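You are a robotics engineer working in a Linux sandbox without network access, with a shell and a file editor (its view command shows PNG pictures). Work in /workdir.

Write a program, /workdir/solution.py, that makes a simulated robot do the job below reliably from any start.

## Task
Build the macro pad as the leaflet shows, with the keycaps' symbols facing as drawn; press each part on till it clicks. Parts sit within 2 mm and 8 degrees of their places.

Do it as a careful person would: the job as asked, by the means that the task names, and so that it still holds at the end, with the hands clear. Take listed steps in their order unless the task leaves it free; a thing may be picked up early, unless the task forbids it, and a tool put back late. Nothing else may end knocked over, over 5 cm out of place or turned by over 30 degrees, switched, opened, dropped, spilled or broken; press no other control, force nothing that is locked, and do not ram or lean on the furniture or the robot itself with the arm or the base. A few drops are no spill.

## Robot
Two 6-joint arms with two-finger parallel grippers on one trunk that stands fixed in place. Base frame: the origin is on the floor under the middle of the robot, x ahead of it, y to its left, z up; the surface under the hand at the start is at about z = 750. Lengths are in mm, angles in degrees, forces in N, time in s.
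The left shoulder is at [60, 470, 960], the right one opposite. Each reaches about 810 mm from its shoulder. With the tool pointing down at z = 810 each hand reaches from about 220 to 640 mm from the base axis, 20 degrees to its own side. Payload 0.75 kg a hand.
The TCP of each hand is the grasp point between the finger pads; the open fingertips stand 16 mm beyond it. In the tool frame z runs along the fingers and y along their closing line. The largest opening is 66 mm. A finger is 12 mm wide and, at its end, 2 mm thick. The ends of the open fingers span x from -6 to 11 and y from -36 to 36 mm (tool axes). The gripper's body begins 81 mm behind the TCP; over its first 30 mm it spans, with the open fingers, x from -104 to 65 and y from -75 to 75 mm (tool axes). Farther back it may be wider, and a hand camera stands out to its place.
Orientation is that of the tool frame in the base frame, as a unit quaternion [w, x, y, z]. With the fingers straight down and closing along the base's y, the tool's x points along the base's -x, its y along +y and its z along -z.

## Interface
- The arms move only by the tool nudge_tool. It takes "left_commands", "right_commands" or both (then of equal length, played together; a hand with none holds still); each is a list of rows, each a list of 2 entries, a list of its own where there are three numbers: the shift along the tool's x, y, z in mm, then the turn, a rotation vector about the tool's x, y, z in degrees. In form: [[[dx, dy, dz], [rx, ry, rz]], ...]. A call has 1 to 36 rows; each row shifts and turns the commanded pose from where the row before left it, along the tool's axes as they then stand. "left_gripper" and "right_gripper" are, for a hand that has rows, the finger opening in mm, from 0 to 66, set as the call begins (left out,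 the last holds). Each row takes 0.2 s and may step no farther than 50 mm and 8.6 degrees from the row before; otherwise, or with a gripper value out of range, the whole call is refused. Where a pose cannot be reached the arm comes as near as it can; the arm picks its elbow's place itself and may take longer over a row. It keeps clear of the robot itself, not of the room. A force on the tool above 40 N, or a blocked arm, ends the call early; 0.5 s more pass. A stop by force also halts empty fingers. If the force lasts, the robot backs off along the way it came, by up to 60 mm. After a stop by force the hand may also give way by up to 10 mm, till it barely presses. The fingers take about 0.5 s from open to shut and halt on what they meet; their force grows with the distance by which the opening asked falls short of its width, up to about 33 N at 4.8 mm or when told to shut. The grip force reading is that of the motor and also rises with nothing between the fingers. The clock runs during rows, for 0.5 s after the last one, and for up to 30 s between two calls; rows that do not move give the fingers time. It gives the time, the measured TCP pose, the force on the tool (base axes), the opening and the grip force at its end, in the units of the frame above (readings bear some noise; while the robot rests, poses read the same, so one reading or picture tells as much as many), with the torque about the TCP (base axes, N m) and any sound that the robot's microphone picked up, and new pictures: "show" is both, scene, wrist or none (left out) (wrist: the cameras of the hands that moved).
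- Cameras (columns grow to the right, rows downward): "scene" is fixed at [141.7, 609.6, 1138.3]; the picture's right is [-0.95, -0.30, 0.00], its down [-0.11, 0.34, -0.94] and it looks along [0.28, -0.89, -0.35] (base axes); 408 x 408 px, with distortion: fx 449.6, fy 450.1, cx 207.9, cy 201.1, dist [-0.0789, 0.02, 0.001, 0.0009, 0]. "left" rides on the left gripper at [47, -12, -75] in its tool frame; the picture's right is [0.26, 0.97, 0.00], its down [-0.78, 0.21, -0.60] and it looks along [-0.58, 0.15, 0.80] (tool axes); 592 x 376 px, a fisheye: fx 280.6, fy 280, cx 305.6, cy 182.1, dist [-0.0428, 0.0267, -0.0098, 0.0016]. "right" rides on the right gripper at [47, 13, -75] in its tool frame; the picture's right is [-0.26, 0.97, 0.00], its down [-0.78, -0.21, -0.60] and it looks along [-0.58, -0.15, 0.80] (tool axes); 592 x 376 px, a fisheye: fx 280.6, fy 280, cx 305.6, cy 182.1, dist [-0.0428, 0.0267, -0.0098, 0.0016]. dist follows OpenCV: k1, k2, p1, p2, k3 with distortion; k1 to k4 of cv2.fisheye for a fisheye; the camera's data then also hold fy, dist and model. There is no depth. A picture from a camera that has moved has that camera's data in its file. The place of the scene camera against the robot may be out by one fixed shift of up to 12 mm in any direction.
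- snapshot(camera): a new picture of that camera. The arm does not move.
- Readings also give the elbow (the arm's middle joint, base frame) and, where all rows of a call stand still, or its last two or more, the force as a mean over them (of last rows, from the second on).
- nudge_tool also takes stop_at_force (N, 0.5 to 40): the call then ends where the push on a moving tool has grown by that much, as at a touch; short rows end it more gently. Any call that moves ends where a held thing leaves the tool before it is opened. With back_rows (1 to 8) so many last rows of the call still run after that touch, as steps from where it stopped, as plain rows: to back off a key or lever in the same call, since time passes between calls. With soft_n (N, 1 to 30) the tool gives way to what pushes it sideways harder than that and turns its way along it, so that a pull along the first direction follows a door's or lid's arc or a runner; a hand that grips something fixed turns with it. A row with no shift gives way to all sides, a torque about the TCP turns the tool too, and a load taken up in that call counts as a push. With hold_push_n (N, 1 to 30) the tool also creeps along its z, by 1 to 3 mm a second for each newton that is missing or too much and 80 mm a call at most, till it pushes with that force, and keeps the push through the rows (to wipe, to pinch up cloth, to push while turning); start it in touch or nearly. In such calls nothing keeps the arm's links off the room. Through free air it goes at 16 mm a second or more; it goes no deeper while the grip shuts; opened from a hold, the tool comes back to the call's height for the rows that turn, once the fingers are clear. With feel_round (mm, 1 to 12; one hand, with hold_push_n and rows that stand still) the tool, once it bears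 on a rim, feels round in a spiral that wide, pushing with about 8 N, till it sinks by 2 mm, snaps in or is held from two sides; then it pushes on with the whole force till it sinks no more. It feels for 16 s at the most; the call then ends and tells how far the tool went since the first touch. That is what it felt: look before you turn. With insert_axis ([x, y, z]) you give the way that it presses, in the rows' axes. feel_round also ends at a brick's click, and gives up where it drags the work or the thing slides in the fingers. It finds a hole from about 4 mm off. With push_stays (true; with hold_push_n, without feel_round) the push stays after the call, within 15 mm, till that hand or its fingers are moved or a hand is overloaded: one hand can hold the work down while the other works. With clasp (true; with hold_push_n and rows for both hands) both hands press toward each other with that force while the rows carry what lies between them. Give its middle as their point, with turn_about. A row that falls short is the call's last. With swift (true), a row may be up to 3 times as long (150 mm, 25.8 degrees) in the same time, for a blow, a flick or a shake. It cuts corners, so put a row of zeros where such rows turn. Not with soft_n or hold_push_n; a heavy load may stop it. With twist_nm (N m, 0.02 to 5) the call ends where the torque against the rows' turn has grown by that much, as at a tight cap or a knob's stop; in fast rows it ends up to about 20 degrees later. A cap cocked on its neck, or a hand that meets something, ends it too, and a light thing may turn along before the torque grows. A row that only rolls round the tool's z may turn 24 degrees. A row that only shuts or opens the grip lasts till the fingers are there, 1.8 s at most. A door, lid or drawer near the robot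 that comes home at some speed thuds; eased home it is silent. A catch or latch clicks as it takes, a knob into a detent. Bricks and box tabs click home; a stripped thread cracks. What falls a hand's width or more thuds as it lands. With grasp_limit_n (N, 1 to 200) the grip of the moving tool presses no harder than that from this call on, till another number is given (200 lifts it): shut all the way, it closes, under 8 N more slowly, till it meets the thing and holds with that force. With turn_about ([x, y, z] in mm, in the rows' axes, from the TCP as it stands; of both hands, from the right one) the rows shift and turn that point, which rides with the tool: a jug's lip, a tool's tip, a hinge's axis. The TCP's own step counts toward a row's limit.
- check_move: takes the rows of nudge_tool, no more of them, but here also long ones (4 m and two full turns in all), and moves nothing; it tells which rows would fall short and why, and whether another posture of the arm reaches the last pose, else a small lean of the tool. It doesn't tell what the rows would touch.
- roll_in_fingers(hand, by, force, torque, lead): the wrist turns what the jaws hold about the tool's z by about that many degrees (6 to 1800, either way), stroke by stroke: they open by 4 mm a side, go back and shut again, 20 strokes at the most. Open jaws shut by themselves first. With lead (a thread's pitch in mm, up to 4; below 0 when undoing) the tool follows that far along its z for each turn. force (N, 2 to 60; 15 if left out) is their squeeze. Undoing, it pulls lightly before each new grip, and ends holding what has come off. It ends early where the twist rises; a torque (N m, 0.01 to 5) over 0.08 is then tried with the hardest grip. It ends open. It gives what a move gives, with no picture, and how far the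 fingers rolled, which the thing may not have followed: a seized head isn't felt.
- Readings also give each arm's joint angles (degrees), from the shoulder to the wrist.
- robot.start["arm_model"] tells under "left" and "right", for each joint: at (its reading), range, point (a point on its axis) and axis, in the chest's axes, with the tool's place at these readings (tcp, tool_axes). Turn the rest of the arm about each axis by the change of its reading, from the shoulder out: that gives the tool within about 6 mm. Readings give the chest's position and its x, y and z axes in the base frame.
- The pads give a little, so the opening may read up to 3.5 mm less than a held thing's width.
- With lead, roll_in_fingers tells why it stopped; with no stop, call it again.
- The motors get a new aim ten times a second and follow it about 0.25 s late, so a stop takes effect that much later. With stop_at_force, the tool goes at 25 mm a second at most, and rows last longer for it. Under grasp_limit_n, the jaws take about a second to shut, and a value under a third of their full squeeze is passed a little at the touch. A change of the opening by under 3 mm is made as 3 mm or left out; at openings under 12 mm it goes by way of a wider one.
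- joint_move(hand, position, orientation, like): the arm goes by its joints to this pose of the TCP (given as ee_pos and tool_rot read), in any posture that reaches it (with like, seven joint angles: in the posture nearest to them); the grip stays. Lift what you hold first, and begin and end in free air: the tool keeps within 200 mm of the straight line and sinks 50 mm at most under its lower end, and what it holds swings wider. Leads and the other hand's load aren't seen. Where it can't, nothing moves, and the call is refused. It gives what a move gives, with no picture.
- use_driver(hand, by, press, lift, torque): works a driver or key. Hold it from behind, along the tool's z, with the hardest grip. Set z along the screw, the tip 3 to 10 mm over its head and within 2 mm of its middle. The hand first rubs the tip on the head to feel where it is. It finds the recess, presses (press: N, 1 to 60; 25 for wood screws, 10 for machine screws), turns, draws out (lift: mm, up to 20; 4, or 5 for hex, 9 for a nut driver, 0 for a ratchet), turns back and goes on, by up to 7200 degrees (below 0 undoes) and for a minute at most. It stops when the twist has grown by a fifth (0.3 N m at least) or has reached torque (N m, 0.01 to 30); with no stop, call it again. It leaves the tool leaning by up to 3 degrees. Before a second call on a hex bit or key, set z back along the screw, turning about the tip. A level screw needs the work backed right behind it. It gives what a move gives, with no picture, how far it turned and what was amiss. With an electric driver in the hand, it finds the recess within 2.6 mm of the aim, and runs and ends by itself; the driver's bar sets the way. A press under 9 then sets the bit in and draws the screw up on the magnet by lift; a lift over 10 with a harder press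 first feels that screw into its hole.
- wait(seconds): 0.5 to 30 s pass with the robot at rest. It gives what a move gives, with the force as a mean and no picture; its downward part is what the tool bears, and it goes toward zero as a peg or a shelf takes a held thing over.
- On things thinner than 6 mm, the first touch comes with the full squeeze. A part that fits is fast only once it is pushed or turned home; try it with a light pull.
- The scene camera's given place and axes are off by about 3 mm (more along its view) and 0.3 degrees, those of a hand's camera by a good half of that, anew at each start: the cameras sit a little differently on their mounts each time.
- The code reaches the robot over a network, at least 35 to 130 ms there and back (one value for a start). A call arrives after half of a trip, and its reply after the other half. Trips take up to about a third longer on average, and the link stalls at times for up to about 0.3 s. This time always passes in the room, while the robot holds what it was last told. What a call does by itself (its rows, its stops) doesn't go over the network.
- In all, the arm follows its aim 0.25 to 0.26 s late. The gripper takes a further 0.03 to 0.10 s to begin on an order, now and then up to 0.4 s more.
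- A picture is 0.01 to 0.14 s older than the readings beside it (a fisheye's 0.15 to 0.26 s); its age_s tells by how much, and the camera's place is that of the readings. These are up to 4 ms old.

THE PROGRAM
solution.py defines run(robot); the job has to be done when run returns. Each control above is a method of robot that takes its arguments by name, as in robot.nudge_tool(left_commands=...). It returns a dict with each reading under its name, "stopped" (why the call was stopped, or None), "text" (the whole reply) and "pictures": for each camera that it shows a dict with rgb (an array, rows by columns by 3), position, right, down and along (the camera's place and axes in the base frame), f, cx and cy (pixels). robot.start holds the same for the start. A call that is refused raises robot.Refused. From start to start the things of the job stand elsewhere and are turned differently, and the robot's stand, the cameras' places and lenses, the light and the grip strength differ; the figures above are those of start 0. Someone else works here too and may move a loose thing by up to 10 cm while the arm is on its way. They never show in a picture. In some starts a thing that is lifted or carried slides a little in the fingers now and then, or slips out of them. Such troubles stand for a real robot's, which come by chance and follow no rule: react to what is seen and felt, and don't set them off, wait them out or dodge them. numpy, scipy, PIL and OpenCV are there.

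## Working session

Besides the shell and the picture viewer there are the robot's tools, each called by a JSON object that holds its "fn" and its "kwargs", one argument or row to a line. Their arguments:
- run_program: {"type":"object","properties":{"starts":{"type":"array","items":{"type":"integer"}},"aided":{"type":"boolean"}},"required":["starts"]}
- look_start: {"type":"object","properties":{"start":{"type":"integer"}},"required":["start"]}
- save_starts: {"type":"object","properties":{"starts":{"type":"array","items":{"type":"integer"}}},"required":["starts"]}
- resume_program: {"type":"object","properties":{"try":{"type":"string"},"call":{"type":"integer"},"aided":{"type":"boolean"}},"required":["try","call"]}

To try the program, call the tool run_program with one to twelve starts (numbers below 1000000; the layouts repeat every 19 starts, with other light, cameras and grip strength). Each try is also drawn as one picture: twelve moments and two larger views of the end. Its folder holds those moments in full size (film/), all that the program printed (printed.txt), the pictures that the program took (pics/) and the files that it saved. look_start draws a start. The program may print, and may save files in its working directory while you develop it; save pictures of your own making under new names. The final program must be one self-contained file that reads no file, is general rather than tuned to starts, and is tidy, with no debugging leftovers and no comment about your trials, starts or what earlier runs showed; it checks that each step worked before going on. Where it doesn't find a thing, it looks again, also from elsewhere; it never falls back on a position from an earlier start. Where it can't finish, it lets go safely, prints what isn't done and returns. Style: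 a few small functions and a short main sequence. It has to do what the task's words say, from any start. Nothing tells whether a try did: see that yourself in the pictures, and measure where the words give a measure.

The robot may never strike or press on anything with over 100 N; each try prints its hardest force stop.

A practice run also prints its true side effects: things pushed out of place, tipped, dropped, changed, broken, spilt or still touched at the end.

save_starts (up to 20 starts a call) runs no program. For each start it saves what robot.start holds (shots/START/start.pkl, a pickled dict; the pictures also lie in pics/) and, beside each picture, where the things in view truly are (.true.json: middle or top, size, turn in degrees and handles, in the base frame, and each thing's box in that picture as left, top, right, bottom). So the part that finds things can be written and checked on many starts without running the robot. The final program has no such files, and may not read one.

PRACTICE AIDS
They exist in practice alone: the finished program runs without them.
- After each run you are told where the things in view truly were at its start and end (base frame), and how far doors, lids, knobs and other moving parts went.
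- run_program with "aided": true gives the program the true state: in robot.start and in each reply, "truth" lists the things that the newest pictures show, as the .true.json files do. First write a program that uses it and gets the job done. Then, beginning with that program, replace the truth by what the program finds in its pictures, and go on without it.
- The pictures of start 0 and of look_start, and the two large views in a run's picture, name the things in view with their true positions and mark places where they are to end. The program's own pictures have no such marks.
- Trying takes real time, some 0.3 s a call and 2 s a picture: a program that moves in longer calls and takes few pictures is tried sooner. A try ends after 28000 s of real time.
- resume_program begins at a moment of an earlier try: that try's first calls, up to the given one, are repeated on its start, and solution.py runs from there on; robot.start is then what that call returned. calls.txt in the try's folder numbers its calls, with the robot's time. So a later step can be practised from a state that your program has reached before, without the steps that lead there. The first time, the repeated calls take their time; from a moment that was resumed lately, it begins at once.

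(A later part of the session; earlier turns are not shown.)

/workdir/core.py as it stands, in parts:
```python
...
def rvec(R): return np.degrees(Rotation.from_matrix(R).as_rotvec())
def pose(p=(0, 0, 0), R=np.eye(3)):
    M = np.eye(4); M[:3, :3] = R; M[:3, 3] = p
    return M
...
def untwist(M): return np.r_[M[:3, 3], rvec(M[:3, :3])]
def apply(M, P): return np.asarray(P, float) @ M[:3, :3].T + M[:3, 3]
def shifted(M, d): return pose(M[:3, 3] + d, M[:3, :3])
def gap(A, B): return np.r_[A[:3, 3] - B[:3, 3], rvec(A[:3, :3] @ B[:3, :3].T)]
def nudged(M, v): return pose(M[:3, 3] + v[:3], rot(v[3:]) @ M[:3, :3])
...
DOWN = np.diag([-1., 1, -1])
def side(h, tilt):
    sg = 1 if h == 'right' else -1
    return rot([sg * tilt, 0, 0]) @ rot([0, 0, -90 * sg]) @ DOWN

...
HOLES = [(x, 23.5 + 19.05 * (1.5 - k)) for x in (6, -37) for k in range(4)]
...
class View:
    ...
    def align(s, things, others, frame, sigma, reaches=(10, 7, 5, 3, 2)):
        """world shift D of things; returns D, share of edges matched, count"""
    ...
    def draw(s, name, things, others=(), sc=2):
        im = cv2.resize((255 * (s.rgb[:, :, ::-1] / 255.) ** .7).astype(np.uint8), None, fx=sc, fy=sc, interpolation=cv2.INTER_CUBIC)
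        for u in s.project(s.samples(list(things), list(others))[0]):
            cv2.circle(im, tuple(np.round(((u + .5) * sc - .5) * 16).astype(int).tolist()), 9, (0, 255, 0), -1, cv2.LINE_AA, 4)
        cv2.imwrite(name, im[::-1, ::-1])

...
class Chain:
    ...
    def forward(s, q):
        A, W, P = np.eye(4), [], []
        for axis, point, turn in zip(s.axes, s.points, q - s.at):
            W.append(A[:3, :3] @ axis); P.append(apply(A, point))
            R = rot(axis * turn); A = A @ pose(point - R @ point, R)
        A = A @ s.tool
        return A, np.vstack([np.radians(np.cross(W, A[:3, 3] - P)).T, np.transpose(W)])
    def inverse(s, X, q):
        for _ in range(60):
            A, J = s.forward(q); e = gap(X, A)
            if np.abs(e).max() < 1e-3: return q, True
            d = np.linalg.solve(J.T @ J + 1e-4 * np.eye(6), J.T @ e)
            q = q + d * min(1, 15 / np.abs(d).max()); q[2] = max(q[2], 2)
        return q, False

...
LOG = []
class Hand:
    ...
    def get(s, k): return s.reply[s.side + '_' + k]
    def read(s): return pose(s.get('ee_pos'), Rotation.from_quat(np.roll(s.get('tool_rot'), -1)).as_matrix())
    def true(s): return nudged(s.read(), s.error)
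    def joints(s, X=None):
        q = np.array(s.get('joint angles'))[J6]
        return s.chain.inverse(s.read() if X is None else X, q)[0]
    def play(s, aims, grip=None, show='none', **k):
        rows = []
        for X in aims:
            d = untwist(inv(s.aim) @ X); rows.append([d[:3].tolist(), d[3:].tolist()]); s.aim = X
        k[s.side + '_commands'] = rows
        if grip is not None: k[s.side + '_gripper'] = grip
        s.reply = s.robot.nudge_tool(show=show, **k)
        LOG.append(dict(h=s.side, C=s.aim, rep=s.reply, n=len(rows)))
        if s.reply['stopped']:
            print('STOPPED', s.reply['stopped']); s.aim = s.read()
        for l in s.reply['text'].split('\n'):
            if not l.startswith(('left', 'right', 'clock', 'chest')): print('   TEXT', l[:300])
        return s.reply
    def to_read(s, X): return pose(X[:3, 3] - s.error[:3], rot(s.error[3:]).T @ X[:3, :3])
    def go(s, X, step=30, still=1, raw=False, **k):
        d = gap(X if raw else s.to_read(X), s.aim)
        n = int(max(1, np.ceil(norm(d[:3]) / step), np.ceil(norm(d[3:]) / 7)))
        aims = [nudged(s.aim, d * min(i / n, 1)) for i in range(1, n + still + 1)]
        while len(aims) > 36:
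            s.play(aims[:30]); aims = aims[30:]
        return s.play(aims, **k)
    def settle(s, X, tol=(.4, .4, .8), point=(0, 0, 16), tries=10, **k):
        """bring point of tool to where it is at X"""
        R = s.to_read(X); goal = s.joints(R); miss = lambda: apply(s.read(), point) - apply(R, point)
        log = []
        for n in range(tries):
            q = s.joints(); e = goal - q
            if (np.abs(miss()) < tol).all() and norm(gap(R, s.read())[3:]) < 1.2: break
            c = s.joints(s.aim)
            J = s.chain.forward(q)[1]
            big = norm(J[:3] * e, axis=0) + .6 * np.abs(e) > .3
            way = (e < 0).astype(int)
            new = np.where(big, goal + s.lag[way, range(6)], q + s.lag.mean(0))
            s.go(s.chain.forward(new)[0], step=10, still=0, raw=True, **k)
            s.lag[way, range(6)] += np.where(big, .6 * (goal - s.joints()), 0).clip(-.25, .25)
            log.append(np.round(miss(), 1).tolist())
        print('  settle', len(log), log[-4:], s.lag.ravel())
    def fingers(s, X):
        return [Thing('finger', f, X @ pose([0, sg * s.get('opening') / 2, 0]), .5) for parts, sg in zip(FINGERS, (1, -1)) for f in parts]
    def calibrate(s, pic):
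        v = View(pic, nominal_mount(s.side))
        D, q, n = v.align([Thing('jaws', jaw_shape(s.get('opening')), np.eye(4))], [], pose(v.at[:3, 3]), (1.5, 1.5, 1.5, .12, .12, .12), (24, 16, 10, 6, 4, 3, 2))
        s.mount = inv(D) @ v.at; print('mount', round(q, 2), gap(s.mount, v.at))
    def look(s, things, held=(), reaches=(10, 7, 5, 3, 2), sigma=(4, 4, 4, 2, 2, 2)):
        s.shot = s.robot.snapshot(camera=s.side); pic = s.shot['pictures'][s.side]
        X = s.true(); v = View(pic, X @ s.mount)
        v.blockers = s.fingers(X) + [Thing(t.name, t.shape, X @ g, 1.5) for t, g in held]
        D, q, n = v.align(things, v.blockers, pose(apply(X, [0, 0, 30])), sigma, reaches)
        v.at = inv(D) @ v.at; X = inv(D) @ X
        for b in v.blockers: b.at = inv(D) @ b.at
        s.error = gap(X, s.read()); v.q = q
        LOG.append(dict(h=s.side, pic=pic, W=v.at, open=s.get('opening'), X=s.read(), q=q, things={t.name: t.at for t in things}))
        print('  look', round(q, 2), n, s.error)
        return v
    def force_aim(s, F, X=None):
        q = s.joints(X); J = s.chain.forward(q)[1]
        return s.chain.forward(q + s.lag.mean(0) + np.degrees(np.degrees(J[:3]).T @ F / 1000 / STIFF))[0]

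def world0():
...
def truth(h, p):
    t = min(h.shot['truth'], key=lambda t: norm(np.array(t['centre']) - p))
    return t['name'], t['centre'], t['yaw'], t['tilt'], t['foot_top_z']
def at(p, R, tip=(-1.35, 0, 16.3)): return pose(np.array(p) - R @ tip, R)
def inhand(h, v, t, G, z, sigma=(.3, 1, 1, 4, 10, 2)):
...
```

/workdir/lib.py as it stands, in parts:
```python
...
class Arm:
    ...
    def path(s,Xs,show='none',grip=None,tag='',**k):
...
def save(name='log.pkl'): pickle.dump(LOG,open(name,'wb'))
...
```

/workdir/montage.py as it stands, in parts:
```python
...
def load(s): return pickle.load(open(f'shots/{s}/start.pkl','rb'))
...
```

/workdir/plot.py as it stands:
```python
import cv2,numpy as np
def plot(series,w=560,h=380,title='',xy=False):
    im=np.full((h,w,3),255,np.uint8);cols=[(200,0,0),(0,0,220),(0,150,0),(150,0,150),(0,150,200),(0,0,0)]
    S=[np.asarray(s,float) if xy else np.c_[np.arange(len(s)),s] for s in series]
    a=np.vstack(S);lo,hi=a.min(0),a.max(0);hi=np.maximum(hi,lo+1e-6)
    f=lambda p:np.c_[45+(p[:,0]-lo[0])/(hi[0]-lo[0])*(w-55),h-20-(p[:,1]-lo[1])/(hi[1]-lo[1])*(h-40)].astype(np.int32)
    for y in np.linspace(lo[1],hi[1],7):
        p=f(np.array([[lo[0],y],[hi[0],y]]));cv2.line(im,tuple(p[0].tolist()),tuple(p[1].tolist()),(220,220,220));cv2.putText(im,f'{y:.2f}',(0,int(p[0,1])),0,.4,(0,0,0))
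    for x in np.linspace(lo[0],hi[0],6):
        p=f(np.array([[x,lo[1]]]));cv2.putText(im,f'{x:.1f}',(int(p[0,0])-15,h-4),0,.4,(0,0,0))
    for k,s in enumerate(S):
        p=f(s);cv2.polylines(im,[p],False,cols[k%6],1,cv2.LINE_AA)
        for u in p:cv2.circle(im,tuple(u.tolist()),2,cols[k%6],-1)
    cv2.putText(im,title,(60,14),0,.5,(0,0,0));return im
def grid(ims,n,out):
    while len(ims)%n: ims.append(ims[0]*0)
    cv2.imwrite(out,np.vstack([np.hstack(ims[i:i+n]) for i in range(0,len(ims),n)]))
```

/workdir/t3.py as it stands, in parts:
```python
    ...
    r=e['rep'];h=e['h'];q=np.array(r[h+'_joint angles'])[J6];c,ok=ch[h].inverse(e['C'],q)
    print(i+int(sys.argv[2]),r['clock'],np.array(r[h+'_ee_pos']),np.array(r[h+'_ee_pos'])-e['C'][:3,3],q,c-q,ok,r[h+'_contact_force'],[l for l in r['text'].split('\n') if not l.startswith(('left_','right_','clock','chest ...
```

{"fn": "run_program", "kwargs": {
  "starts": [0,5],
  "aided": true
}}

```text
start 0: the program ran to its end; ended at 97 s after 53 calls; force stops 0; side effects: none; picture: runs/013_start0/film.png
truly, at the start (base frame, mm): key switch middle [435.0, 125.0, 768.0], turned -90.0 degrees; key switch middle [435.0, 90.0, 768.0], turned -90.0 degrees; key switch middle [435.0, 55.0, 768.0], turned -90.0 degrees; key switch middle [435.0, 20.0, 768.0], turned -90.0 degrees; key switch middle [375.0, 125.0, 768.0], turned -90.0 degrees; key switch middle [375.0, 90.0, 768.0], turned -90.0 degrees; key switch middle [375.0, 55.0, 768.0], turned -90.0 degrees; key switch middle [375.0, 20.0, 768.0], turned -90.0 degrees; red keycap middle [387.0, -301.0, 764.0], turned -90.0 degrees; orange keycap middle [447.0, -203.0, 764.0], turned -90.0 degrees; yellow keycap middle [327.0,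 -252.0, 764.0], turned -90.0 degrees; green keycap middle [447.0, -301.0, 764.0], turned -90.0 degrees; teal keycap middle [447.0, -252.0, 764.0], turned -90.0 degrees; blue keycap middle [327.0, -203.0, 764.0], turned -90.0 degrees; purple keycap middle [387.0, -252.0, 764.0], turned -90.0 degrees; white keycap middle [387.0, -203.0, 764.0], turned -90.0 degrees
truly, at the end (base frame, mm): key switch middle [435.0, 125.0, 768.0], turned -90.0 degrees; key switch middle [435.0, 90.0, 768.0], turned -90.0 degrees; key switch middle [435.0, 55.0, 768.0], turned -90.0 degrees; key switch middle [435.0, 20.0, 768.0], turned -90.0 degrees; key switch middle [375.0, 125.0, 768.0], turned -90.0 degrees; key switch middle [375.0, 90.0, 768.0], turned -90.0 degrees; key switch middle [375.0, 55.0, 768.0], turned -90.0 degrees; key switch middle [375.0, 20.0, 768.0], turned -90.0 degrees; red keycap middle [387.0, -301.0, 764.0], turned -90.0 degrees; orange keycap middle [447.0, -203.0, 764.0], turned -90.0 degrees; yellow keycap middle [327.0, -252.0, 764.0], turned -90.0 degrees; green keycap middle [447.0, -301.0, 764.0], turned -90.0 degrees; teal keycap middle [447.0, -252.0, 764.0], turned -90.0 degrees; blue keycap middle [327.0, -203.0, 764.0], turned -90.0 degrees; purple keycap middle [387.0, -252.0, 764.0], turned -90.0 degrees; white keycap middle [387.0, -203.0, 764.0], turned -90.0 degrees
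step left mean [-0.14 -0.58 -0.36 -0.06 -0.01 -0.17  3.45 -1.04  7.45 -0.03 -1.69 -1.26  0.14 -0.4  -0.06] 
      sd [0.12 0.12 0.22 0.23 0.28 0.17 1.05 0.76 1.25 0.24 0.31 0.3  0.1  0.1  0.02]
step right mean [-0.06 -0.43 -0.36  0.18 -0.05 -0.32  3.04  1.54  5.64  0.08 -1.42 -1.14  0.13 -0.36 -0.09] 
      sd [0.18 0.2  0.31 0.23 0.23 0.41 1.1  1.18 1.05 0.24 0.24 0.37 0.09 0.15 0.03]
fast left mean [-0.11 -0.57 -0.31  0.09 -0.11 -0.22  3.2  -1.39  7.32 -0.1  -1.49 -1.2   0.12 -0.42 -0.05] 
      sd [0.09 0.09 0.21 0.19 0.21 0.26 0.47 0.73 0.51 0.32 0.3  0.31 0.09 0.11 0.03]
fast right mean [ 0.02 -0.42 -0.34 -0.04 -0.13 -0.03  2.84  1.57  5.2  -0.05 -1.49 -1.29  0.14 -0.41 -0.08] 
      sd [0.1  0.09 0.17 0.19 0.12 0.15 0.72 0.65 0.43 0.24 0.21 0.2  0.07 0.08 0.02]
med left mean [-0.29 -0.42 -0.48  0.21  0.06 -0.44  4.38 -0.78  6.95 -0.07 -1.51 -1.02  0.11 -0.3  -0.04] 
      sd [0.06 0.07 0.13 0.1  0.11 0.18 0.39 0.42 0.42 0.3  0.28 0.32 0.11 0.13 0.02]
med right mean [-0.13 -0.41 -0.47 -0.07  0.11 -0.07  3.46  0.93  5.74 -0.06 -1.28 -1.    0.09 -0.33 -0.08] 
      sd [0.07 0.1  0.1  0.19 0.17 0.27 0.59 0.43 0.84 0.22 0.28 0.32 0.07 0.12 0.03]
slow left mean [-0.14 -0.11 -0.66  0.05 -0.   -0.2   3.96 -1.78  4.83 -0.07 -1.16 -0.49  0.09 -0.07  0.  ] 
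      sd [0.11 0.1  0.12 0.12 0.24 0.22 0.63 0.91 0.56 0.2  0.42 0.7  0.11 0.33 0.06]
slow right mean [-0.08 -0.17 -0.53 -0.05  0.01 -0.06  3.46  1.28  4.09 -0.2  -1.44 -1.03  0.09 -0.28 -0.06] 
      sd [0.07 0.15 0.14 0.18 0.18 0.22 0.44 0.53 0.84 0.27 0.24 0.39 0.08 0.2  0.03]
step left mean [-0.02 -0.01 -0.85  0.08 -0.1  -0.42  4.1  -3.27  5.13  0.02 -1.54 -1.02  0.11 -0.28 -0.06] 
      sd [0.12 0.13 0.32 0.15 0.26 0.28 1.28 0.69 0.73 0.19 0.3  0.46 0.07 0.22 0.04]
step right mean [-0.04 -0.08 -0.63  0.01 -0.21 -0.29  4.42  1.93  3.94 -0.12 -1.46 -1.27  0.12 -0.45 -0.07] 
      sd [0.11 0.16 0.2  0.17 0.13 0.31 0.81 0.81 0.87 0.23 0.2  0.27 0.09 0.1  0.01]

start 5: the program ran to its end; ended at 96 s after 53 calls; force stops 0; side effects: none; picture: runs/013_start5/film.png
truly, at the start (base frame, mm): key switch middle [485.0, 125.0, 768.0], turned -90.0 degrees; key switch middle [485.0, 90.0, 768.0], turned -90.0 degrees; key switch middle [485.0, 55.0, 768.0], turned -90.0 degrees; key switch middle [485.0, 20.0, 768.0], turned -90.0 degrees; key switch middle [425.0, 125.0, 768.0], turned -90.0 degrees; key switch middle [425.0, 90.0, 768.0], turned -90.0 degrees; key switch middle [425.0, 55.0, 768.0], turned -90.0 degrees; key switch middle [425.0, 20.0, 768.0], turned -90.0 degrees; red keycap middle [437.0, -301.0, 764.0], turned -90.0 degrees; orange keycap middle [497.0, -203.0, 764.0], turned -90.0 degrees; yellow keycap middle [377.0, -252.0, 764.0], turned -90.0 degrees; green keycap middle [497.0, -301.0, 764.0], turned -90.0 degrees; teal keycap middle [497.0, -252.0, 764.0], turned -90.0 degrees; blue keycap middle [377.0, -203.0, 764.0], turned -90.0 degrees; purple keycap middle [437.0, -252.0, 764.0], turned -90.0 degrees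; white keycap middle [437.0, -203.0, 764.0], turned -90.0 degrees
truly, at the end (base frame, mm): key switch middle [485.0, 125.0, 768.0], turned -90.0 degrees; key switch middle [485.0, 90.0, 768.0], turned -90.0 degrees; key switch middle [485.0, 55.0, 768.0], turned -90.0 degrees; key switch middle [485.0, 20.0, 768.0], turned -90.0 degrees; key switch middle [425.0, 125.0, 768.0], turned -90.0 degrees; key switch middle [425.0, 90.0, 768.0], turned -90.0 degrees; key switch middle [425.0, 55.0, 768.0], turned -90.0 degrees; key switch middle [425.0, 20.0, 768.0], turned -90.0 degrees; red keycap middle [437.0, -301.0, 764.0], turned -90.0 degrees; orange keycap middle [497.0, -203.0, 764.0], turned -90.0 degrees; yellow keycap middle [377.0, -252.0, 764.0], turned -90.0 degrees; green keycap middle [497.0, -301.0, 764.0], turned -90.0 degrees; teal keycap middle [497.0, -252.0, 764.0], turned -90.0 degrees; blue keycap middle [377.0, -203.0, 764.0], turned -90.0 degrees; purple keycap middle [437.0, -252.0, 764.0], turned -90.0 degrees; white keycap middle [437.0, -203.0, 764.0], turned -90.0 degrees
step left mean [ 0.15 -0.53 -0.54 -0.37 -0.12  0.24  2.68 -2.98  7.78  0.14 -1.47 -1.02  0.12 -0.33 -0.06] 
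      sd [0.16 0.19 0.37 0.29 0.21 0.36 1.11 1.3  0.96 0.32 0.2  0.2  0.06 0.15 0.02]
step right mean [-0.18 -0.51 -0.5  -0.36  0.11 -0.17  4.16  0.16  6.37 -0.02 -1.37 -1.06  0.14 -0.31 -0.06] 
      sd [0.23 0.25 0.29 0.2  0.2  0.44 1.08 1.62 1.13 0.26 0.26 0.32 0.1  0.17 0.03]
fast left mean [-0.1  -0.56 -0.26 -0.01 -0.1  -0.17  2.94 -1.08  6.77  0.05 -1.17 -0.63  0.05 -0.18 -0.06] 
      sd [0.08 0.15 0.3  0.2  0.11 0.2  1.08 0.9  0.87 0.36 0.38 0.59 0.06 0.3  0.03]
fast right mean [ 0.04 -0.44 -0.45 -0.4  -0.    0.08  2.93  1.3   5.49 -0.13 -1.48 -1.05  0.13 -0.26 -0.04] 
      sd [0.19 0.15 0.22 0.14 0.2  0.31 0.76 1.32 0.63 0.19 0.26 0.25 0.1  0.09 0.04]
med left mean [-0.15 -0.24 -0.59  0.03 -0.04 -0.13  4.03 -1.62  5.7  -0.04 -1.37 -0.83  0.04 -0.21 -0.07] 
      sd [0.1  0.12 0.19 0.17 0.16 0.21 1.08 0.73 0.9  0.36 0.37 0.68 0.08 0.33 0.02]
med right mean [-0.12 -0.45 -0.41 -0.35  0.04 -0.07  3.43  0.3   5.39 -0.15 -1.18 -0.86  0.05 -0.27 -0.07] 
      sd [0.11 0.16 0.22 0.12 0.16 0.22 0.97 0.65 0.78 0.21 0.21 0.17 0.05 0.08 0.03]
slow left mean [-0.14  0.08 -0.75  0.03 -0.11 -0.17  4.43 -1.92  3.58  0.13 -1.22 -0.74  0.14 -0.15 -0.02] 
      sd [0.12 0.15 0.15 0.21 0.11 0.23 0.94 0.6  1.16 0.28 0.26 0.54 0.1  0.24 0.05]
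slow right mean [-0.03 -0.2  -0.56 -0.39  0.01  0.05  3.52  0.98  4.06 -0.15 -1.01 -0.68  0.04 -0.22 -0.05] 
      sd [0.13 0.15 0.14 0.15 0.19 0.24 0.65 0.86 1.11 0.3  0.51 0.41 0.09 0.18 0.04]
step left mean [-0.14  0.07 -1.11 -0.17 -0.   -0.32  5.79 -2.8   5.48  0.1  -1.44 -0.96  0.08 -0.29 -0.08] 
      sd [0.16 0.14 0.26 0.23 0.18 0.3  1.15 0.92 1.03 0.2  0.28 0.47 0.11 0.22 0.03]
step right mean [-0.03 -0.14 -0.57 -0.28 -0.2  -0.29  4.1   1.29  3.74 -0.01 -1.2  -0.96  0.1  -0.3  -0.07] 
      sd [0.15 0.16 0.26 0.22 0.24 0.26 0.8  1.04 1.08 0.24 0.26 0.27 0.09 0.11 0.02]
```

```bash
cd /workdir; ls -l --time-style=full-iso runs/01[34]*/; for d in $(ls -d runs/* | tail -2); do cat $d/printed.txt | cut -c1-220; done; python3 -c "
from plot import *
import glob
a=np.load(glob.glob('runs/*_start0/e.npy')[-1]);ims=[]
for h in (0,1):
    e=a[h::2].reshape(-1,15);ims+=[plot(e[:,:3].T,title='q123'),plot(e[:,3:6].T,title='q456'),plot(e[:,6:9].T,title='xyz')]
grid(ims,3,'v/p.png')"
```

```text
runs/013_start0/:
total 980
-rw-r--r-- 1 agent agent   1101 1970-01-01 00:00:00.000000000 +0000 calls.txt
-rw-r--r-- 1 agent agent  12128 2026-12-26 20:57:59.486437096 +0000 e.npy
drwxr-xr-x 2 agent agent   4096 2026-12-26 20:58:10.419906990 +0000 film
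-rw-r--r-- 1 agent agent 968877 1970-01-01 00:00:00.000000000 +0000 film.png
drwxr-xr-x 2 agent agent   4096 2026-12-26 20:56:12.515072352 +0000 pics
-rw-r--r-- 1 agent agent   1943 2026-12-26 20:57:59.481072506 +0000 printed.txt
-rw-r--r-- 1 agent agent   1421 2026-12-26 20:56:12.012483532 +0000 solution.py

runs/013_start5/:
total 976
-rw-r--r-- 1 agent agent   1101 1970-01-01 00:00:00.000000000 +0000 calls.txt
-rw-r--r-- 1 agent agent  12128 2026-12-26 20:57:56.101414278 +0000 e.npy
drwxr-xr-x 2 agent agent   4096 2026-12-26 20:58:06.667906853 +0000 film
-rw-r--r-- 1 agent agent 965940 1970-01-01 00:00:00.000000000 +0000 film.png
drwxr-xr-x 2 agent agent   4096 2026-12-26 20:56:11.798673364 +0000 pics
-rw-r--r-- 1 agent agent   1943 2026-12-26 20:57:56.096506538 +0000 printed.txt
-rw-r--r-- 1 agent agent   1421 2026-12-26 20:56:11.203411570 +0000 solution.py
step left mean [-0.14 -0.58 -0.36 -0.06 -0.01 -0.17  3.45 -1.04  7.45 -0.03 -1.69 -1.26  0.14 -0.4  -0.06] 
      sd [0.12 0.12 0.22 0.23 0.28 0.17 1.05 0.76 1.25 0.24 0.31 0.3  0.1  0.1  0.02]
step right mean [-0.06 -0.43 -0.36  0.18 -0.05 -0.32  3.04  1.54  5.64  0.08 -1.42 -1.14  0.13 -0.36 -0.09] 
      sd [0.18 0.2  0.31 0.23 0.23 0.41 1.1  1.18 1.05 0.24 0.24 0.37 0.09 0.15 0.03]
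fast left mean [-0.11 -0.57 -0.31  0.09 -0.11 -0.22  3.2  -1.39  7.32 -0.1  -1.49 -1.2   0.12 -0.42 -0.05] 
      sd [0.09 0.09 0.21 0.19 0.21 0.26 0.47 0.73 0.51 0.32 0.3  0.31 0.09 0.11 0.03]
fast right mean [ 0.02 -0.42 -0.34 -0.04 -0.13 -0.03  2.84  1.57  5.2  -0.05 -1.49 -1.29  0.14 -0.41 -0.08] 
      sd [0.1  0.09 0.17 0.19 0.12 0.15 0.72 0.65 0.43 0.24 0.21 0.2  0.07 0.08 0.02]
med left mean [-0.29 -0.42 -0.48  0.21  0.06 -0.44  4.38 -0.78  6.95 -0.07 -1.51 -1.02  0.11 -0.3  -0.04] 
      sd [0.06 0.07 0.13 0.1  0.11 0.18 0.39 0.42 0.42 0.3  0.28 0.32 0.11 0.13 0.02]
med right mean [-0.13 -0.41 -0.47 -0.07  0.11 -0.07  3.46  0.93  5.74 -0.06 -1.28 -1.    0.09 -0.33 -0.08] 
      sd [0.07 0.1  0.1  0.19 0.17 0.27 0.59 0.43 0.84 0.22 0.28 0.32 0.07 0.12 0.03]
slow left mean [-0.14 -0.11 -0.66  0.05 -0.   -0.2   3.96 -1.78  4.83 -0.07 -1.16 -0.49  0.09 -0.07  0.  ] 
      sd [0.11 0.1  0.12 0.12 0.24 0.22 0.63 0.91 0.56 0.2  0.42 0.7  0.11 0.33 0.06]
slow right mean [-0.08 -0.17 -0.53 -0.05  0.01 -0.06  3.46  1.28  4.09 -0.2  -1.44 -1.03  0.09 -0.28 -0.06] 
      sd [0.07 0.15 0.14 0.18 0.18 0.22 0.44 0.53 0.84 0.27 0.24 0.39 0.08 0.2  0.03]
step left mean [-0.02 -0.01 -0.85  0.08 -0.1  -0.42  4.1  -3.27  5.13  0.02 -1.54 -1.02  0.11 -0.28 -0.06] 
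      sd [0.12 0.13 0.32 0.15 0.26 0.28 1.28 0.69 0.73 0.19 0.3  0.46 0.07 0.22 0.04]
step right mean [-0.04 -0.08 -0.63  0.01 -0.21 -0.29  4.42  1.93  3.94 -0.12 -1.46 -1.27  0.12 -0.45 -0.07] 
      sd [0.11 0.16 0.2  0.17 0.13 0.31 0.81 0.81 0.87 0.23 0.2  0.27 0.09 0.1  0.01]
step left mean [ 0.15 -0.53 -0.54 -0.37 -0.12  0.24  2.68 -2.98  7.78  0.14 -1.47 -1.02  0.12 -0.33 -0.06] 
      sd [0.16 0.19 0.37 0.29 0.21 0.36 1.11 1.3  0.96 0.32 0.2  0.2  0.06 0.15 0.02]
step right mean [-0.18 -0.51 -0.5  -0.36  0.11 -0.17  4.16  0.16  6.37 -0.02 -1.37 -1.06  0.14 -0.31 -0.06] 
      sd [0.23 0.25 0.29 0.2  0.2  0.44 1.08 1.62 1.13 0.26 0.26 0.32 0.1  0.17 0.03]
fast left mean [-0.1  -0.56 -0.26 -0.01 -0.1  -0.17  2.94 -1.08  6.77  0.05 -1.17 -0.63  0.05 -0.18 -0.06] 
      sd [0.08 0.15 0.3  0.2  0.11 0.2  1.08 0.9  0.87 0.36 0.38 0.59 0.06 0.3  0.03]
fast right mean [ 0.04 -0.44 -0.45 -0.4  -0.    0.08  2.93  1.3   5.49 -0.13 -1.48 -1.05  0.13 -0.26 -0.04] 
      sd [0.19 0.15 0.22 0.14 0.2  0.31 0.76 1.32 0.63 0.19 0.26 0.25 0.1  0.09 0.04]
med left mean [-0.15 -0.24 -0.59  0.03 -0.04 -0.13  4.03 -1.62  5.7  -0.04 -1.37 -0.83  0.04 -0.21 -0.07] 
      sd [0.1  0.12 0.19 0.17 0.16 0.21 1.08 0.73 0.9  0.36 0.37 0.68 0.08 0.33 0.02]
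med right mean [-0.12 -0.45 -0.41 -0.35  0.04 -0.07  3.43  0.3   5.39 -0.15 -1.18 -0.86  0.05 -0.27 -0.07] 
      sd [0.11 0.16 0.22 0.12 0.16 0.22 0.97 0.65 0.78 0.21 0.21 0.17 0.05 0.08 0.03]
slow left mean [-0.14  0.08 -0.75  0.03 -0.11 -0.17  4.43 -1.92  3.58  0.13 -1.22 -0.74  0.14 -0.15 -0.02] 
      sd [0.12 0.15 0.15 0.21 0.11 0.23 0.94 0.6  1.16 0.28 0.26 0.54 0.1  0.24 0.05]
slow right mean [-0.03 -0.2  -0.56 -0.39  0.01  0.05  3.52  0.98  4.06 -0.15 -1.01 -0.68  0.04 -0.22 -0.05] 
      sd [0.13 0.15 0.14 0.15 0.19 0.24 0.65 0.86 1.11 0.3  0.51 0.41 0.09 0.18 0.04]
step left mean [-0.14  0.07 -1.11 -0.17 -0.   -0.32  5.79 -2.8   5.48  0.1  -1.44 -0.96  0.08 -0.29 -0.08] 
      sd [0.16 0.14 0.26 0.23 0.18 0.3  1.15 0.92 1.03 0.2  0.28 0.47 0.11 0.22 0.03]
step right mean [-0.03 -0.14 -0.57 -0.28 -0.2  -0.29  4.1   1.29  3.74 -0.01 -1.2  -0.96  0.1  -0.3  -0.07] 
      sd [0.15 0.16 0.26 0.22 0.24 0.26 0.8  1.04 1.08 0.24 0.26 0.27 0.09 0.11 0.02]
```

View /workdir/v/p.png

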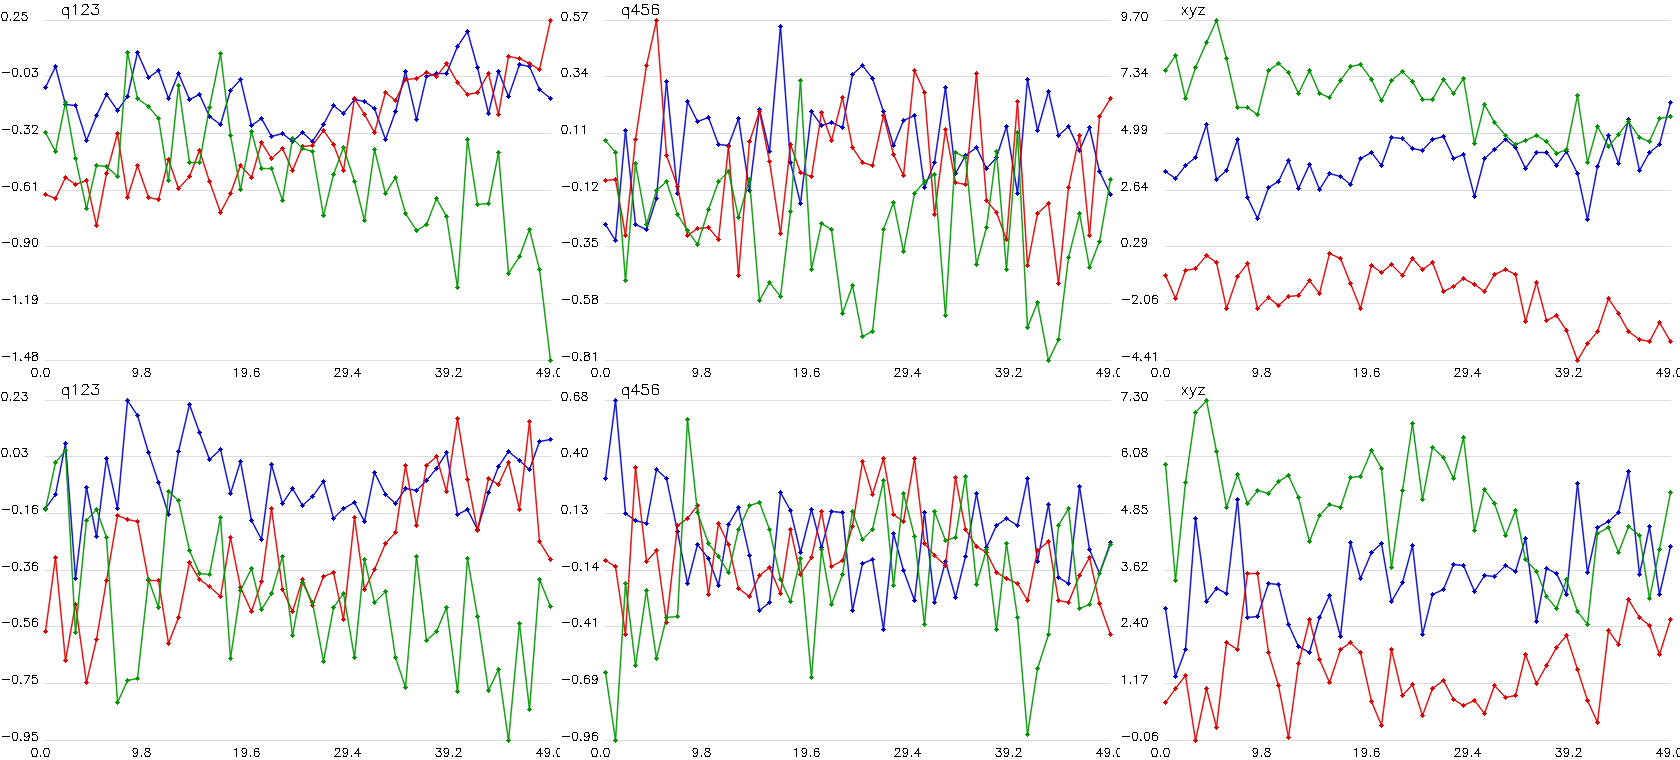

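```bash
cd /workdir && cat > solution.py <<'E'
import sys,pickle,time
sys.path.insert(0,'/workdir')
from core import *
def run(robot):
    r=Hand(robot,'right');l=Hand(robot,'left');rng=np.random.default_rng(0)
    X={l:pose([420,60,850],side('left',30)),r:pose([420,-150,850],side('right',30))}
    l.go(pose([300,250,970],DOWN));r.go(X[r],grip=20);l.go(X[l],grip=20)
    q0={h:h.joints(X[h]) for h in X};out=[]
    def both(dqs):
        k={}
        for h in X:
            A=h.chain.forward(q0[h]+dqs[h])[0];d=untwist(inv(h.aim)@A);h.aim=A
            k[h.side+'_commands']=[[d[:3].tolist(),d[3:].tolist()]]
        l.reply=r.reply=robot.nudge_tool(**k)
        out.append([np.r_[dqs[h],h.joints()-q0[h],(h.read()-X[h])[:3,3]] for h in X])
    tri=list(np.arange(0,1.2,.08))+list(np.arange(1.2,-1.2,-.08))+list(np.arange(-1.2,.8,.08))
    for a in tri: both({r:a*np.array([.5,1,1,0,0,0]),l:a*np.array([.6,0,0,0,0,0])})
    np.save('e.npy',out)
    p=l.read()
    for i in range(3): l.reply=robot.nudge_tool(left_commands=[[[0,.04,0],[0,0,.04]]]*36);print(untwist(inv(p)@l.read()))
E
```

```text
(no output)
```

{"fn": "run_program", "kwargs": {
  "starts": [0],
  "aided": true
}}

```text
start 0: the program ran to its end; ended at 92 s after 76 calls; force stops 0; side effects: none; picture: runs/014_start0/film.png
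truly, at the start (base frame, mm): key switch middle [435.0, 125.0, 768.0], turned -90.0 degrees; key switch middle [435.0, 90.0, 768.0], turned -90.0 degrees; key switch middle [435.0, 55.0, 768.0], turned -90.0 degrees; key switch middle [435.0, 20.0, 768.0], turned -90.0 degrees; key switch middle [375.0, 125.0, 768.0], turned -90.0 degrees; key switch middle [375.0, 90.0, 768.0], turned -90.0 degrees; key switch middle [375.0, 55.0, 768.0], turned -90.0 degrees; key switch middle [375.0, 20.0, 768.0], turned -90.0 degrees; red keycap middle [387.0, -301.0, 764.0], turned -90.0 degrees; orange keycap middle [447.0, -203.0, 764.0], turned -90.0 degrees; yellow keycap middle [327.0, -252.0, 764.0], turned -90.0 degrees; green keycap middle [447.0, -301.0, 764.0], turned -90.0 degrees; teal keycap middle [447.0, -252.0, 764.0], turned -90.0 degrees; blue keycap middle [327.0, -203.0, 764.0], turned -90.0 degrees; purple keycap middle [387.0, -252.0, 764.0], turned -90.0 degrees; white keycap middle [387.0, -203.0, 764.0], turned -90.0 degrees
truly, at the end (base frame, mm): key switch middle [435.0, 125.0, 768.0], turned -90.0 degrees; key switch middle [435.0, 90.0, 768.0], turned -90.0 degrees; key switch middle [435.0, 55.0, 768.0], turned -90.0 degrees; key switch middle [435.0, 20.0, 768.0], turned -90.0 degrees; key switch middle [375.0, 125.0, 768.0], turned -90.0 degrees; key switch middle [375.0, 90.0, 768.0], turned -90.0 degrees; key switch middle [375.0, 55.0, 768.0], turned -90.0 degrees; key switch middle [375.0, 20.0, 768.0], turned -90.0 degrees; red keycap middle [387.0, -301.0, 764.0], turned -90.0 degrees; orange keycap middle [447.0, -203.0, 764.0], turned -90.0 degrees; yellow keycap middle [327.0, -252.0, 764.0], turned -90.0 degrees; green keycap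 middle [447.0, -301.0, 764.0], turned -90.0 degrees; teal keycap middle [447.0, -252.0, 764.0], turned -90.0 degrees; blue keycap middle [327.0, -203.0, 764.0], turned -90.0 degrees; purple keycap middle [387.0, -252.0, 764.0], turned -90.0 degrees; white keycap middle [387.0, -203.0, 764.0], turned -90.0 degrees
[ 1.4   0.6  -0.23 -0.04  0.17  1.41]
[2.08 0.   0.4  0.05 0.17 2.95]
[ 2.15 -0.2   0.67  0.16  0.19  4.41]
```

```bash
cd /workdir && python3 -c "
from plot import *
import glob
a=np.load(sorted(glob.glob('runs/*_start0/e.npy'))[-1]);ims=[]
for h in (0,1):
    e=a[:,h];ims+=[plot([e[:,0],e[:,6]],title='q1'),plot([e[:,1],e[:,7],e[:,8]],title='q23'),plot(e[:,9:12].T,title='q456'),plot(e[:,12:].T,title='xyz')]
grid([cv2.resize(i,None,fx=.85,fy=1) for i in ims],4,'v/p.png')"
```

```text
(no output)
```

View /workdir/v/p.png

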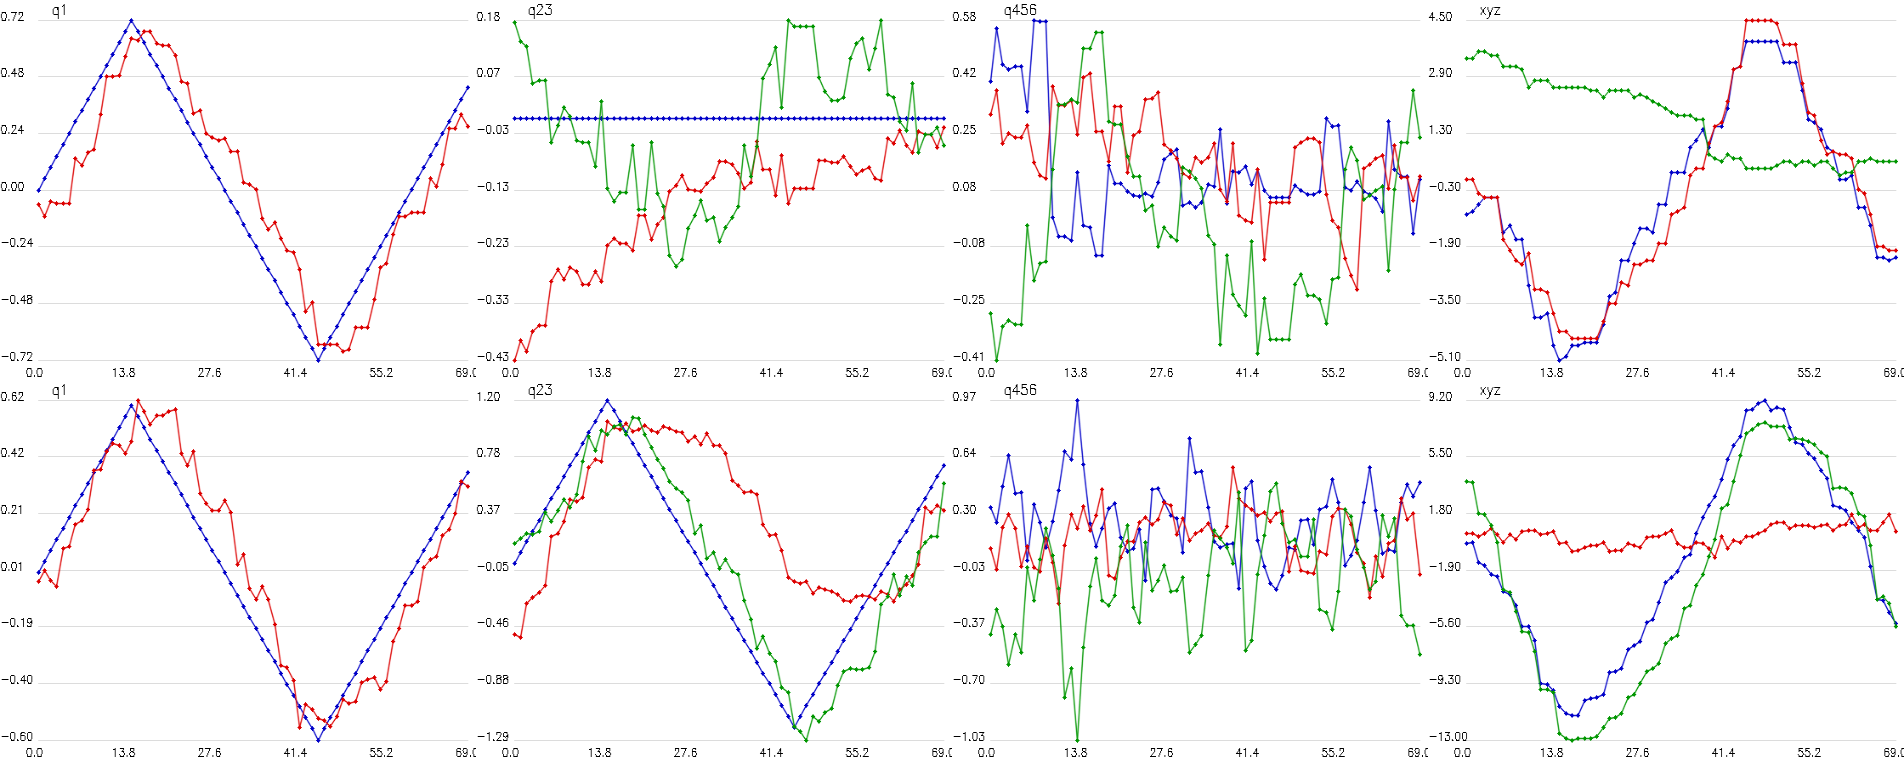

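```bash
cd /workdir && cat > t4.py <<'E'
from core import *
from plot import *
import pickle
st=pickle.load(open('shots/0/start.pkl','rb'));ch=Chain(st['arm_model']['right'])
q0=ch.inverse(pose([420,-80,850],side('right',30)),np.array([38,27,98,37,40,102.]))[0];J=ch.forward(q0)[1]
a=np.load('runs/008_start0/ramp.npy');e=(a[:,6:12]-a[:,:6])@J.T;e2=(a[:,12:18]-a[:,:6])@J.T
print(np.diff(e,2,axis=0).std(0)/6**.5,np.diff(e2,2,axis=0).std(0)/6**.5)
ims=[plot(e[:,:3].T),plot(e[:,3:].T),plot(e2[:,3:].T)]
d=np.diff(a[:,12:18]-a[:,:6],2,axis=0);print(np.corrcoef(d.T),d.std(0)/6**.5);print(J)
grid(ims,3,'v/p.png')
E
python3 t4.py
```

```text
[0.31 0.25 0.33 0.09 0.11 0.08] [0.36 0.3  0.41 0.08 0.1  0.07]
[[ 1.   -0.15 -0.   -0.29 -0.12  0.37]
 [-0.15  1.   -0.13  0.2   0.25  0.05]
 [-0.   -0.13  1.    0.1  -0.13 -0.18]
 [-0.29  0.2   0.1   1.   -0.1  -0.7 ]
 [-0.12  0.25 -0.13 -0.1   1.    0.26]
 [ 0.37  0.05 -0.18 -0.7   0.26  1.  ]] [0.03 0.04 0.05 0.1  0.07 0.12]
[[-6.81 -1.49 -4.53 -0.67 -3.35 -0.  ]
 [ 6.28 -1.2  -3.65  1.99 -0.84 -0.  ]
 [ 0.   -9.16 -5.52  1.15 -0.49 -0.  ]
 [ 0.   -0.63 -0.63  0.66 -0.28  0.  ]
 [ 0.    0.78  0.78  0.53  0.83  0.5 ]
 [ 1.    0.    0.   -0.53  0.48 -0.87]]
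```

View /workdir/v/p.png

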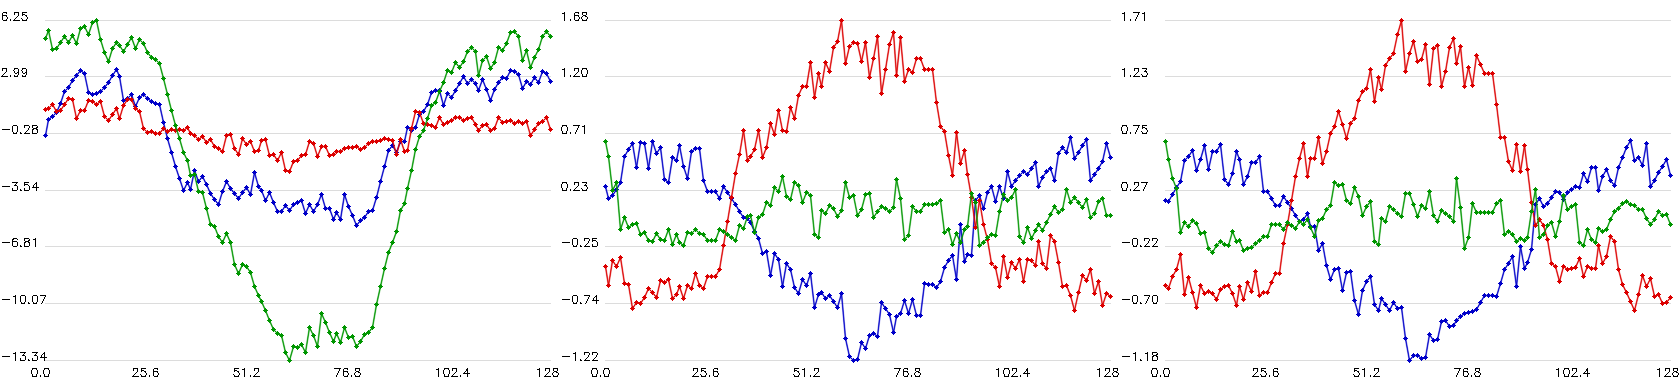

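```bash
cd /workdir && python3 - <<'E'
s=open('core.py').read()
a=s.index('    def settle');b=s.index('    def fingers')
s=s[:a]+'''    def settle(s, X, tol=(.4, .4, .8), point=(0, 0, 16), tries=14, **k):
        R = s.to_read(X); tol = np.broadcast_to(tol, 3)
        extra, last, log = np.zeros(3), np.zeros(3), []
        for n in range(tries):
            miss = apply(R, point) - apply(s.read(), point); turn = gap(R, s.read())[3:]
            log.append(np.round(miss, 1).tolist())
            if (np.abs(miss) < tol).all(): break
            stuck = (miss * last > 0) & (np.abs(miss) > .7 * np.abs(last))
            extra = np.where(stuck, np.minimum(extra + .5, [1.2, 1.2, 3]), 0)
            step = np.where(np.abs(miss) > .6 * tol, .85 * miss + np.sign(miss) * extra, 0)
            aim = nudged(s.aim, np.r_[step, .6 * turn * (norm(turn) > 1)])
            aim[:3, 3] += apply(s.aim, point) + step - apply(aim, point)
            if norm(aim[:3, 3] - R[:3, 3]) > 25: break
            s.go(aim, step=3, still=0, raw=True, **k); last = miss
        print('  settle', len(log) - 1, log)
'''+s[b:]
s=s.replace("if not l.startswith(('left', 'right', 'clock', 'chest')): print","if not l.startswith(('left_', 'right_', 'clock', 'chest', 'left joints', 'right joints')): print")
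open('core.py','w').write(s)
E
cat > solution.py <<'E'
import sys,pickle
sys.path.insert(0,'/workdir')
from core import *
def pick(l,W,k,depth,S):
    s=W[k];p=s.at[:3,3].copy()
    l.go(at(p+[0,0,45],S),grip=24)
    l.go(at(p+[0,-3,20],S),step=10)
    v=l.look(list(W.values()))
    D,q,n=v.align([s],v.blockers,s.at,(2,2,.1,.1,.1,2),(5,3,2));p=(D@s.at)[:3,3].copy();s.at=pose(p)
    del W[k]
    for t in range(3):
        l.settle(at(p+[0,-3,depth],S),tol=(.25,1,.7))
        print('tip',apply(l.true(),[-1.35,0,16.3])-p)
        s.at=pose(p);G=inv(l.true())@s.at
        l.play([l.aim]*3,grip=0);print('opening',l.get('opening'),l.get('finger_force'))
        v=l.look(list(W.values()),[(s,G)]);G=inhand(l,v,s,G,8.6)
        if abs(rvec(s.at[:3,:3])[1])<6: break
        l.play([l.aim]*2,grip=22)
    l.go(shifted(l.true(),[0,0,35]),step=8)
    return s,G
def run(robot):
  try:
    r=Hand(robot,'right');l=Hand(robot,'left');W=world0()
    l.error=np.array([2.5,1.5,2.6,-1,2.3,3.9])
    r.go(pose([300,-280,970],DOWN))
    S=side('left',30)
    l.go(pose([400,60,900],S))
    l.go(pose([400,60,840],S),grip=40,still=3,show='wrist');l.calibrate(l.reply['pictures']['left'])
    for i,(k,depth,off) in enumerate([(3,7,(0,0)),(2,8,(.8,0)),(1,7,(0,.8)),(0,8,(-1.3,0))]):
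        print('=====',k,depth,off)
        s,G=pick(l,W,f's{k}',depth,S)
        seat=W['pad'].at@pose([*HOLES[3-i],-8])
        def over(z): return at(seat[:3,3]+[*off,z+3],S,apply(G,[0,0,3]))
        l.go(over(25));l.go(over(11),step=5)
        v=l.look(list(W.values()),[(s,G)]);G=inhand(l,v,s,G,8.6)
        v.draw(f'a{i}.png',[s]+list(W.values()),v.blockers[:4])
        foot=apply(G,[0,0,3])
        l.settle(over(6.2),point=foot,tol=(.3,.3,.7))
        def rep(t): print(t,untwist(inv(seat)@l.true()@G@pose([0,0,3]))-[0,0,3,0,0,0],l.get('contact_force'),l.get('opening'))
        rep('hover');X=l.read()
        for F in (4,7,10,15,20,25,30):
            l.go(l.force_aim(np.array([0,0,-F]),pose([*X[:2,3],l.read()[2,3]],X[:3,:3])),raw=True,step=5,still=0);rep(F)
        v=l.look(list(W.values()),[(s,G)]);G=inhand(l,v,s,G,8.6)
        v.draw(f'b{i}.png',[s]+list(W.values()),v.blockers[:4])
        l.go(l.force_aim(np.zeros(3)),raw=True)
        l.play([l.aim]*3,grip=24)
        l.go(shifted(l.true(),[0,0,25]),step=8)
        v=l.look(list(W.values()));print(truth(l,seat[:3,3]+[0,0,9]))
        D,q,n=v.align([s],v.blockers,s.at,(1,1,1,3,3,3),(5,3,2));s.at=D@s.at;print(q,untwist(inv(seat)@s.at))
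        v.draw(f'c{i}.png',[s]+list(W.values()),v.blockers[:4]);W[s.name]=s
  finally:
    pickle.dump(LOG,open('log.pkl','wb'))
E
```

```text
(no output)
```

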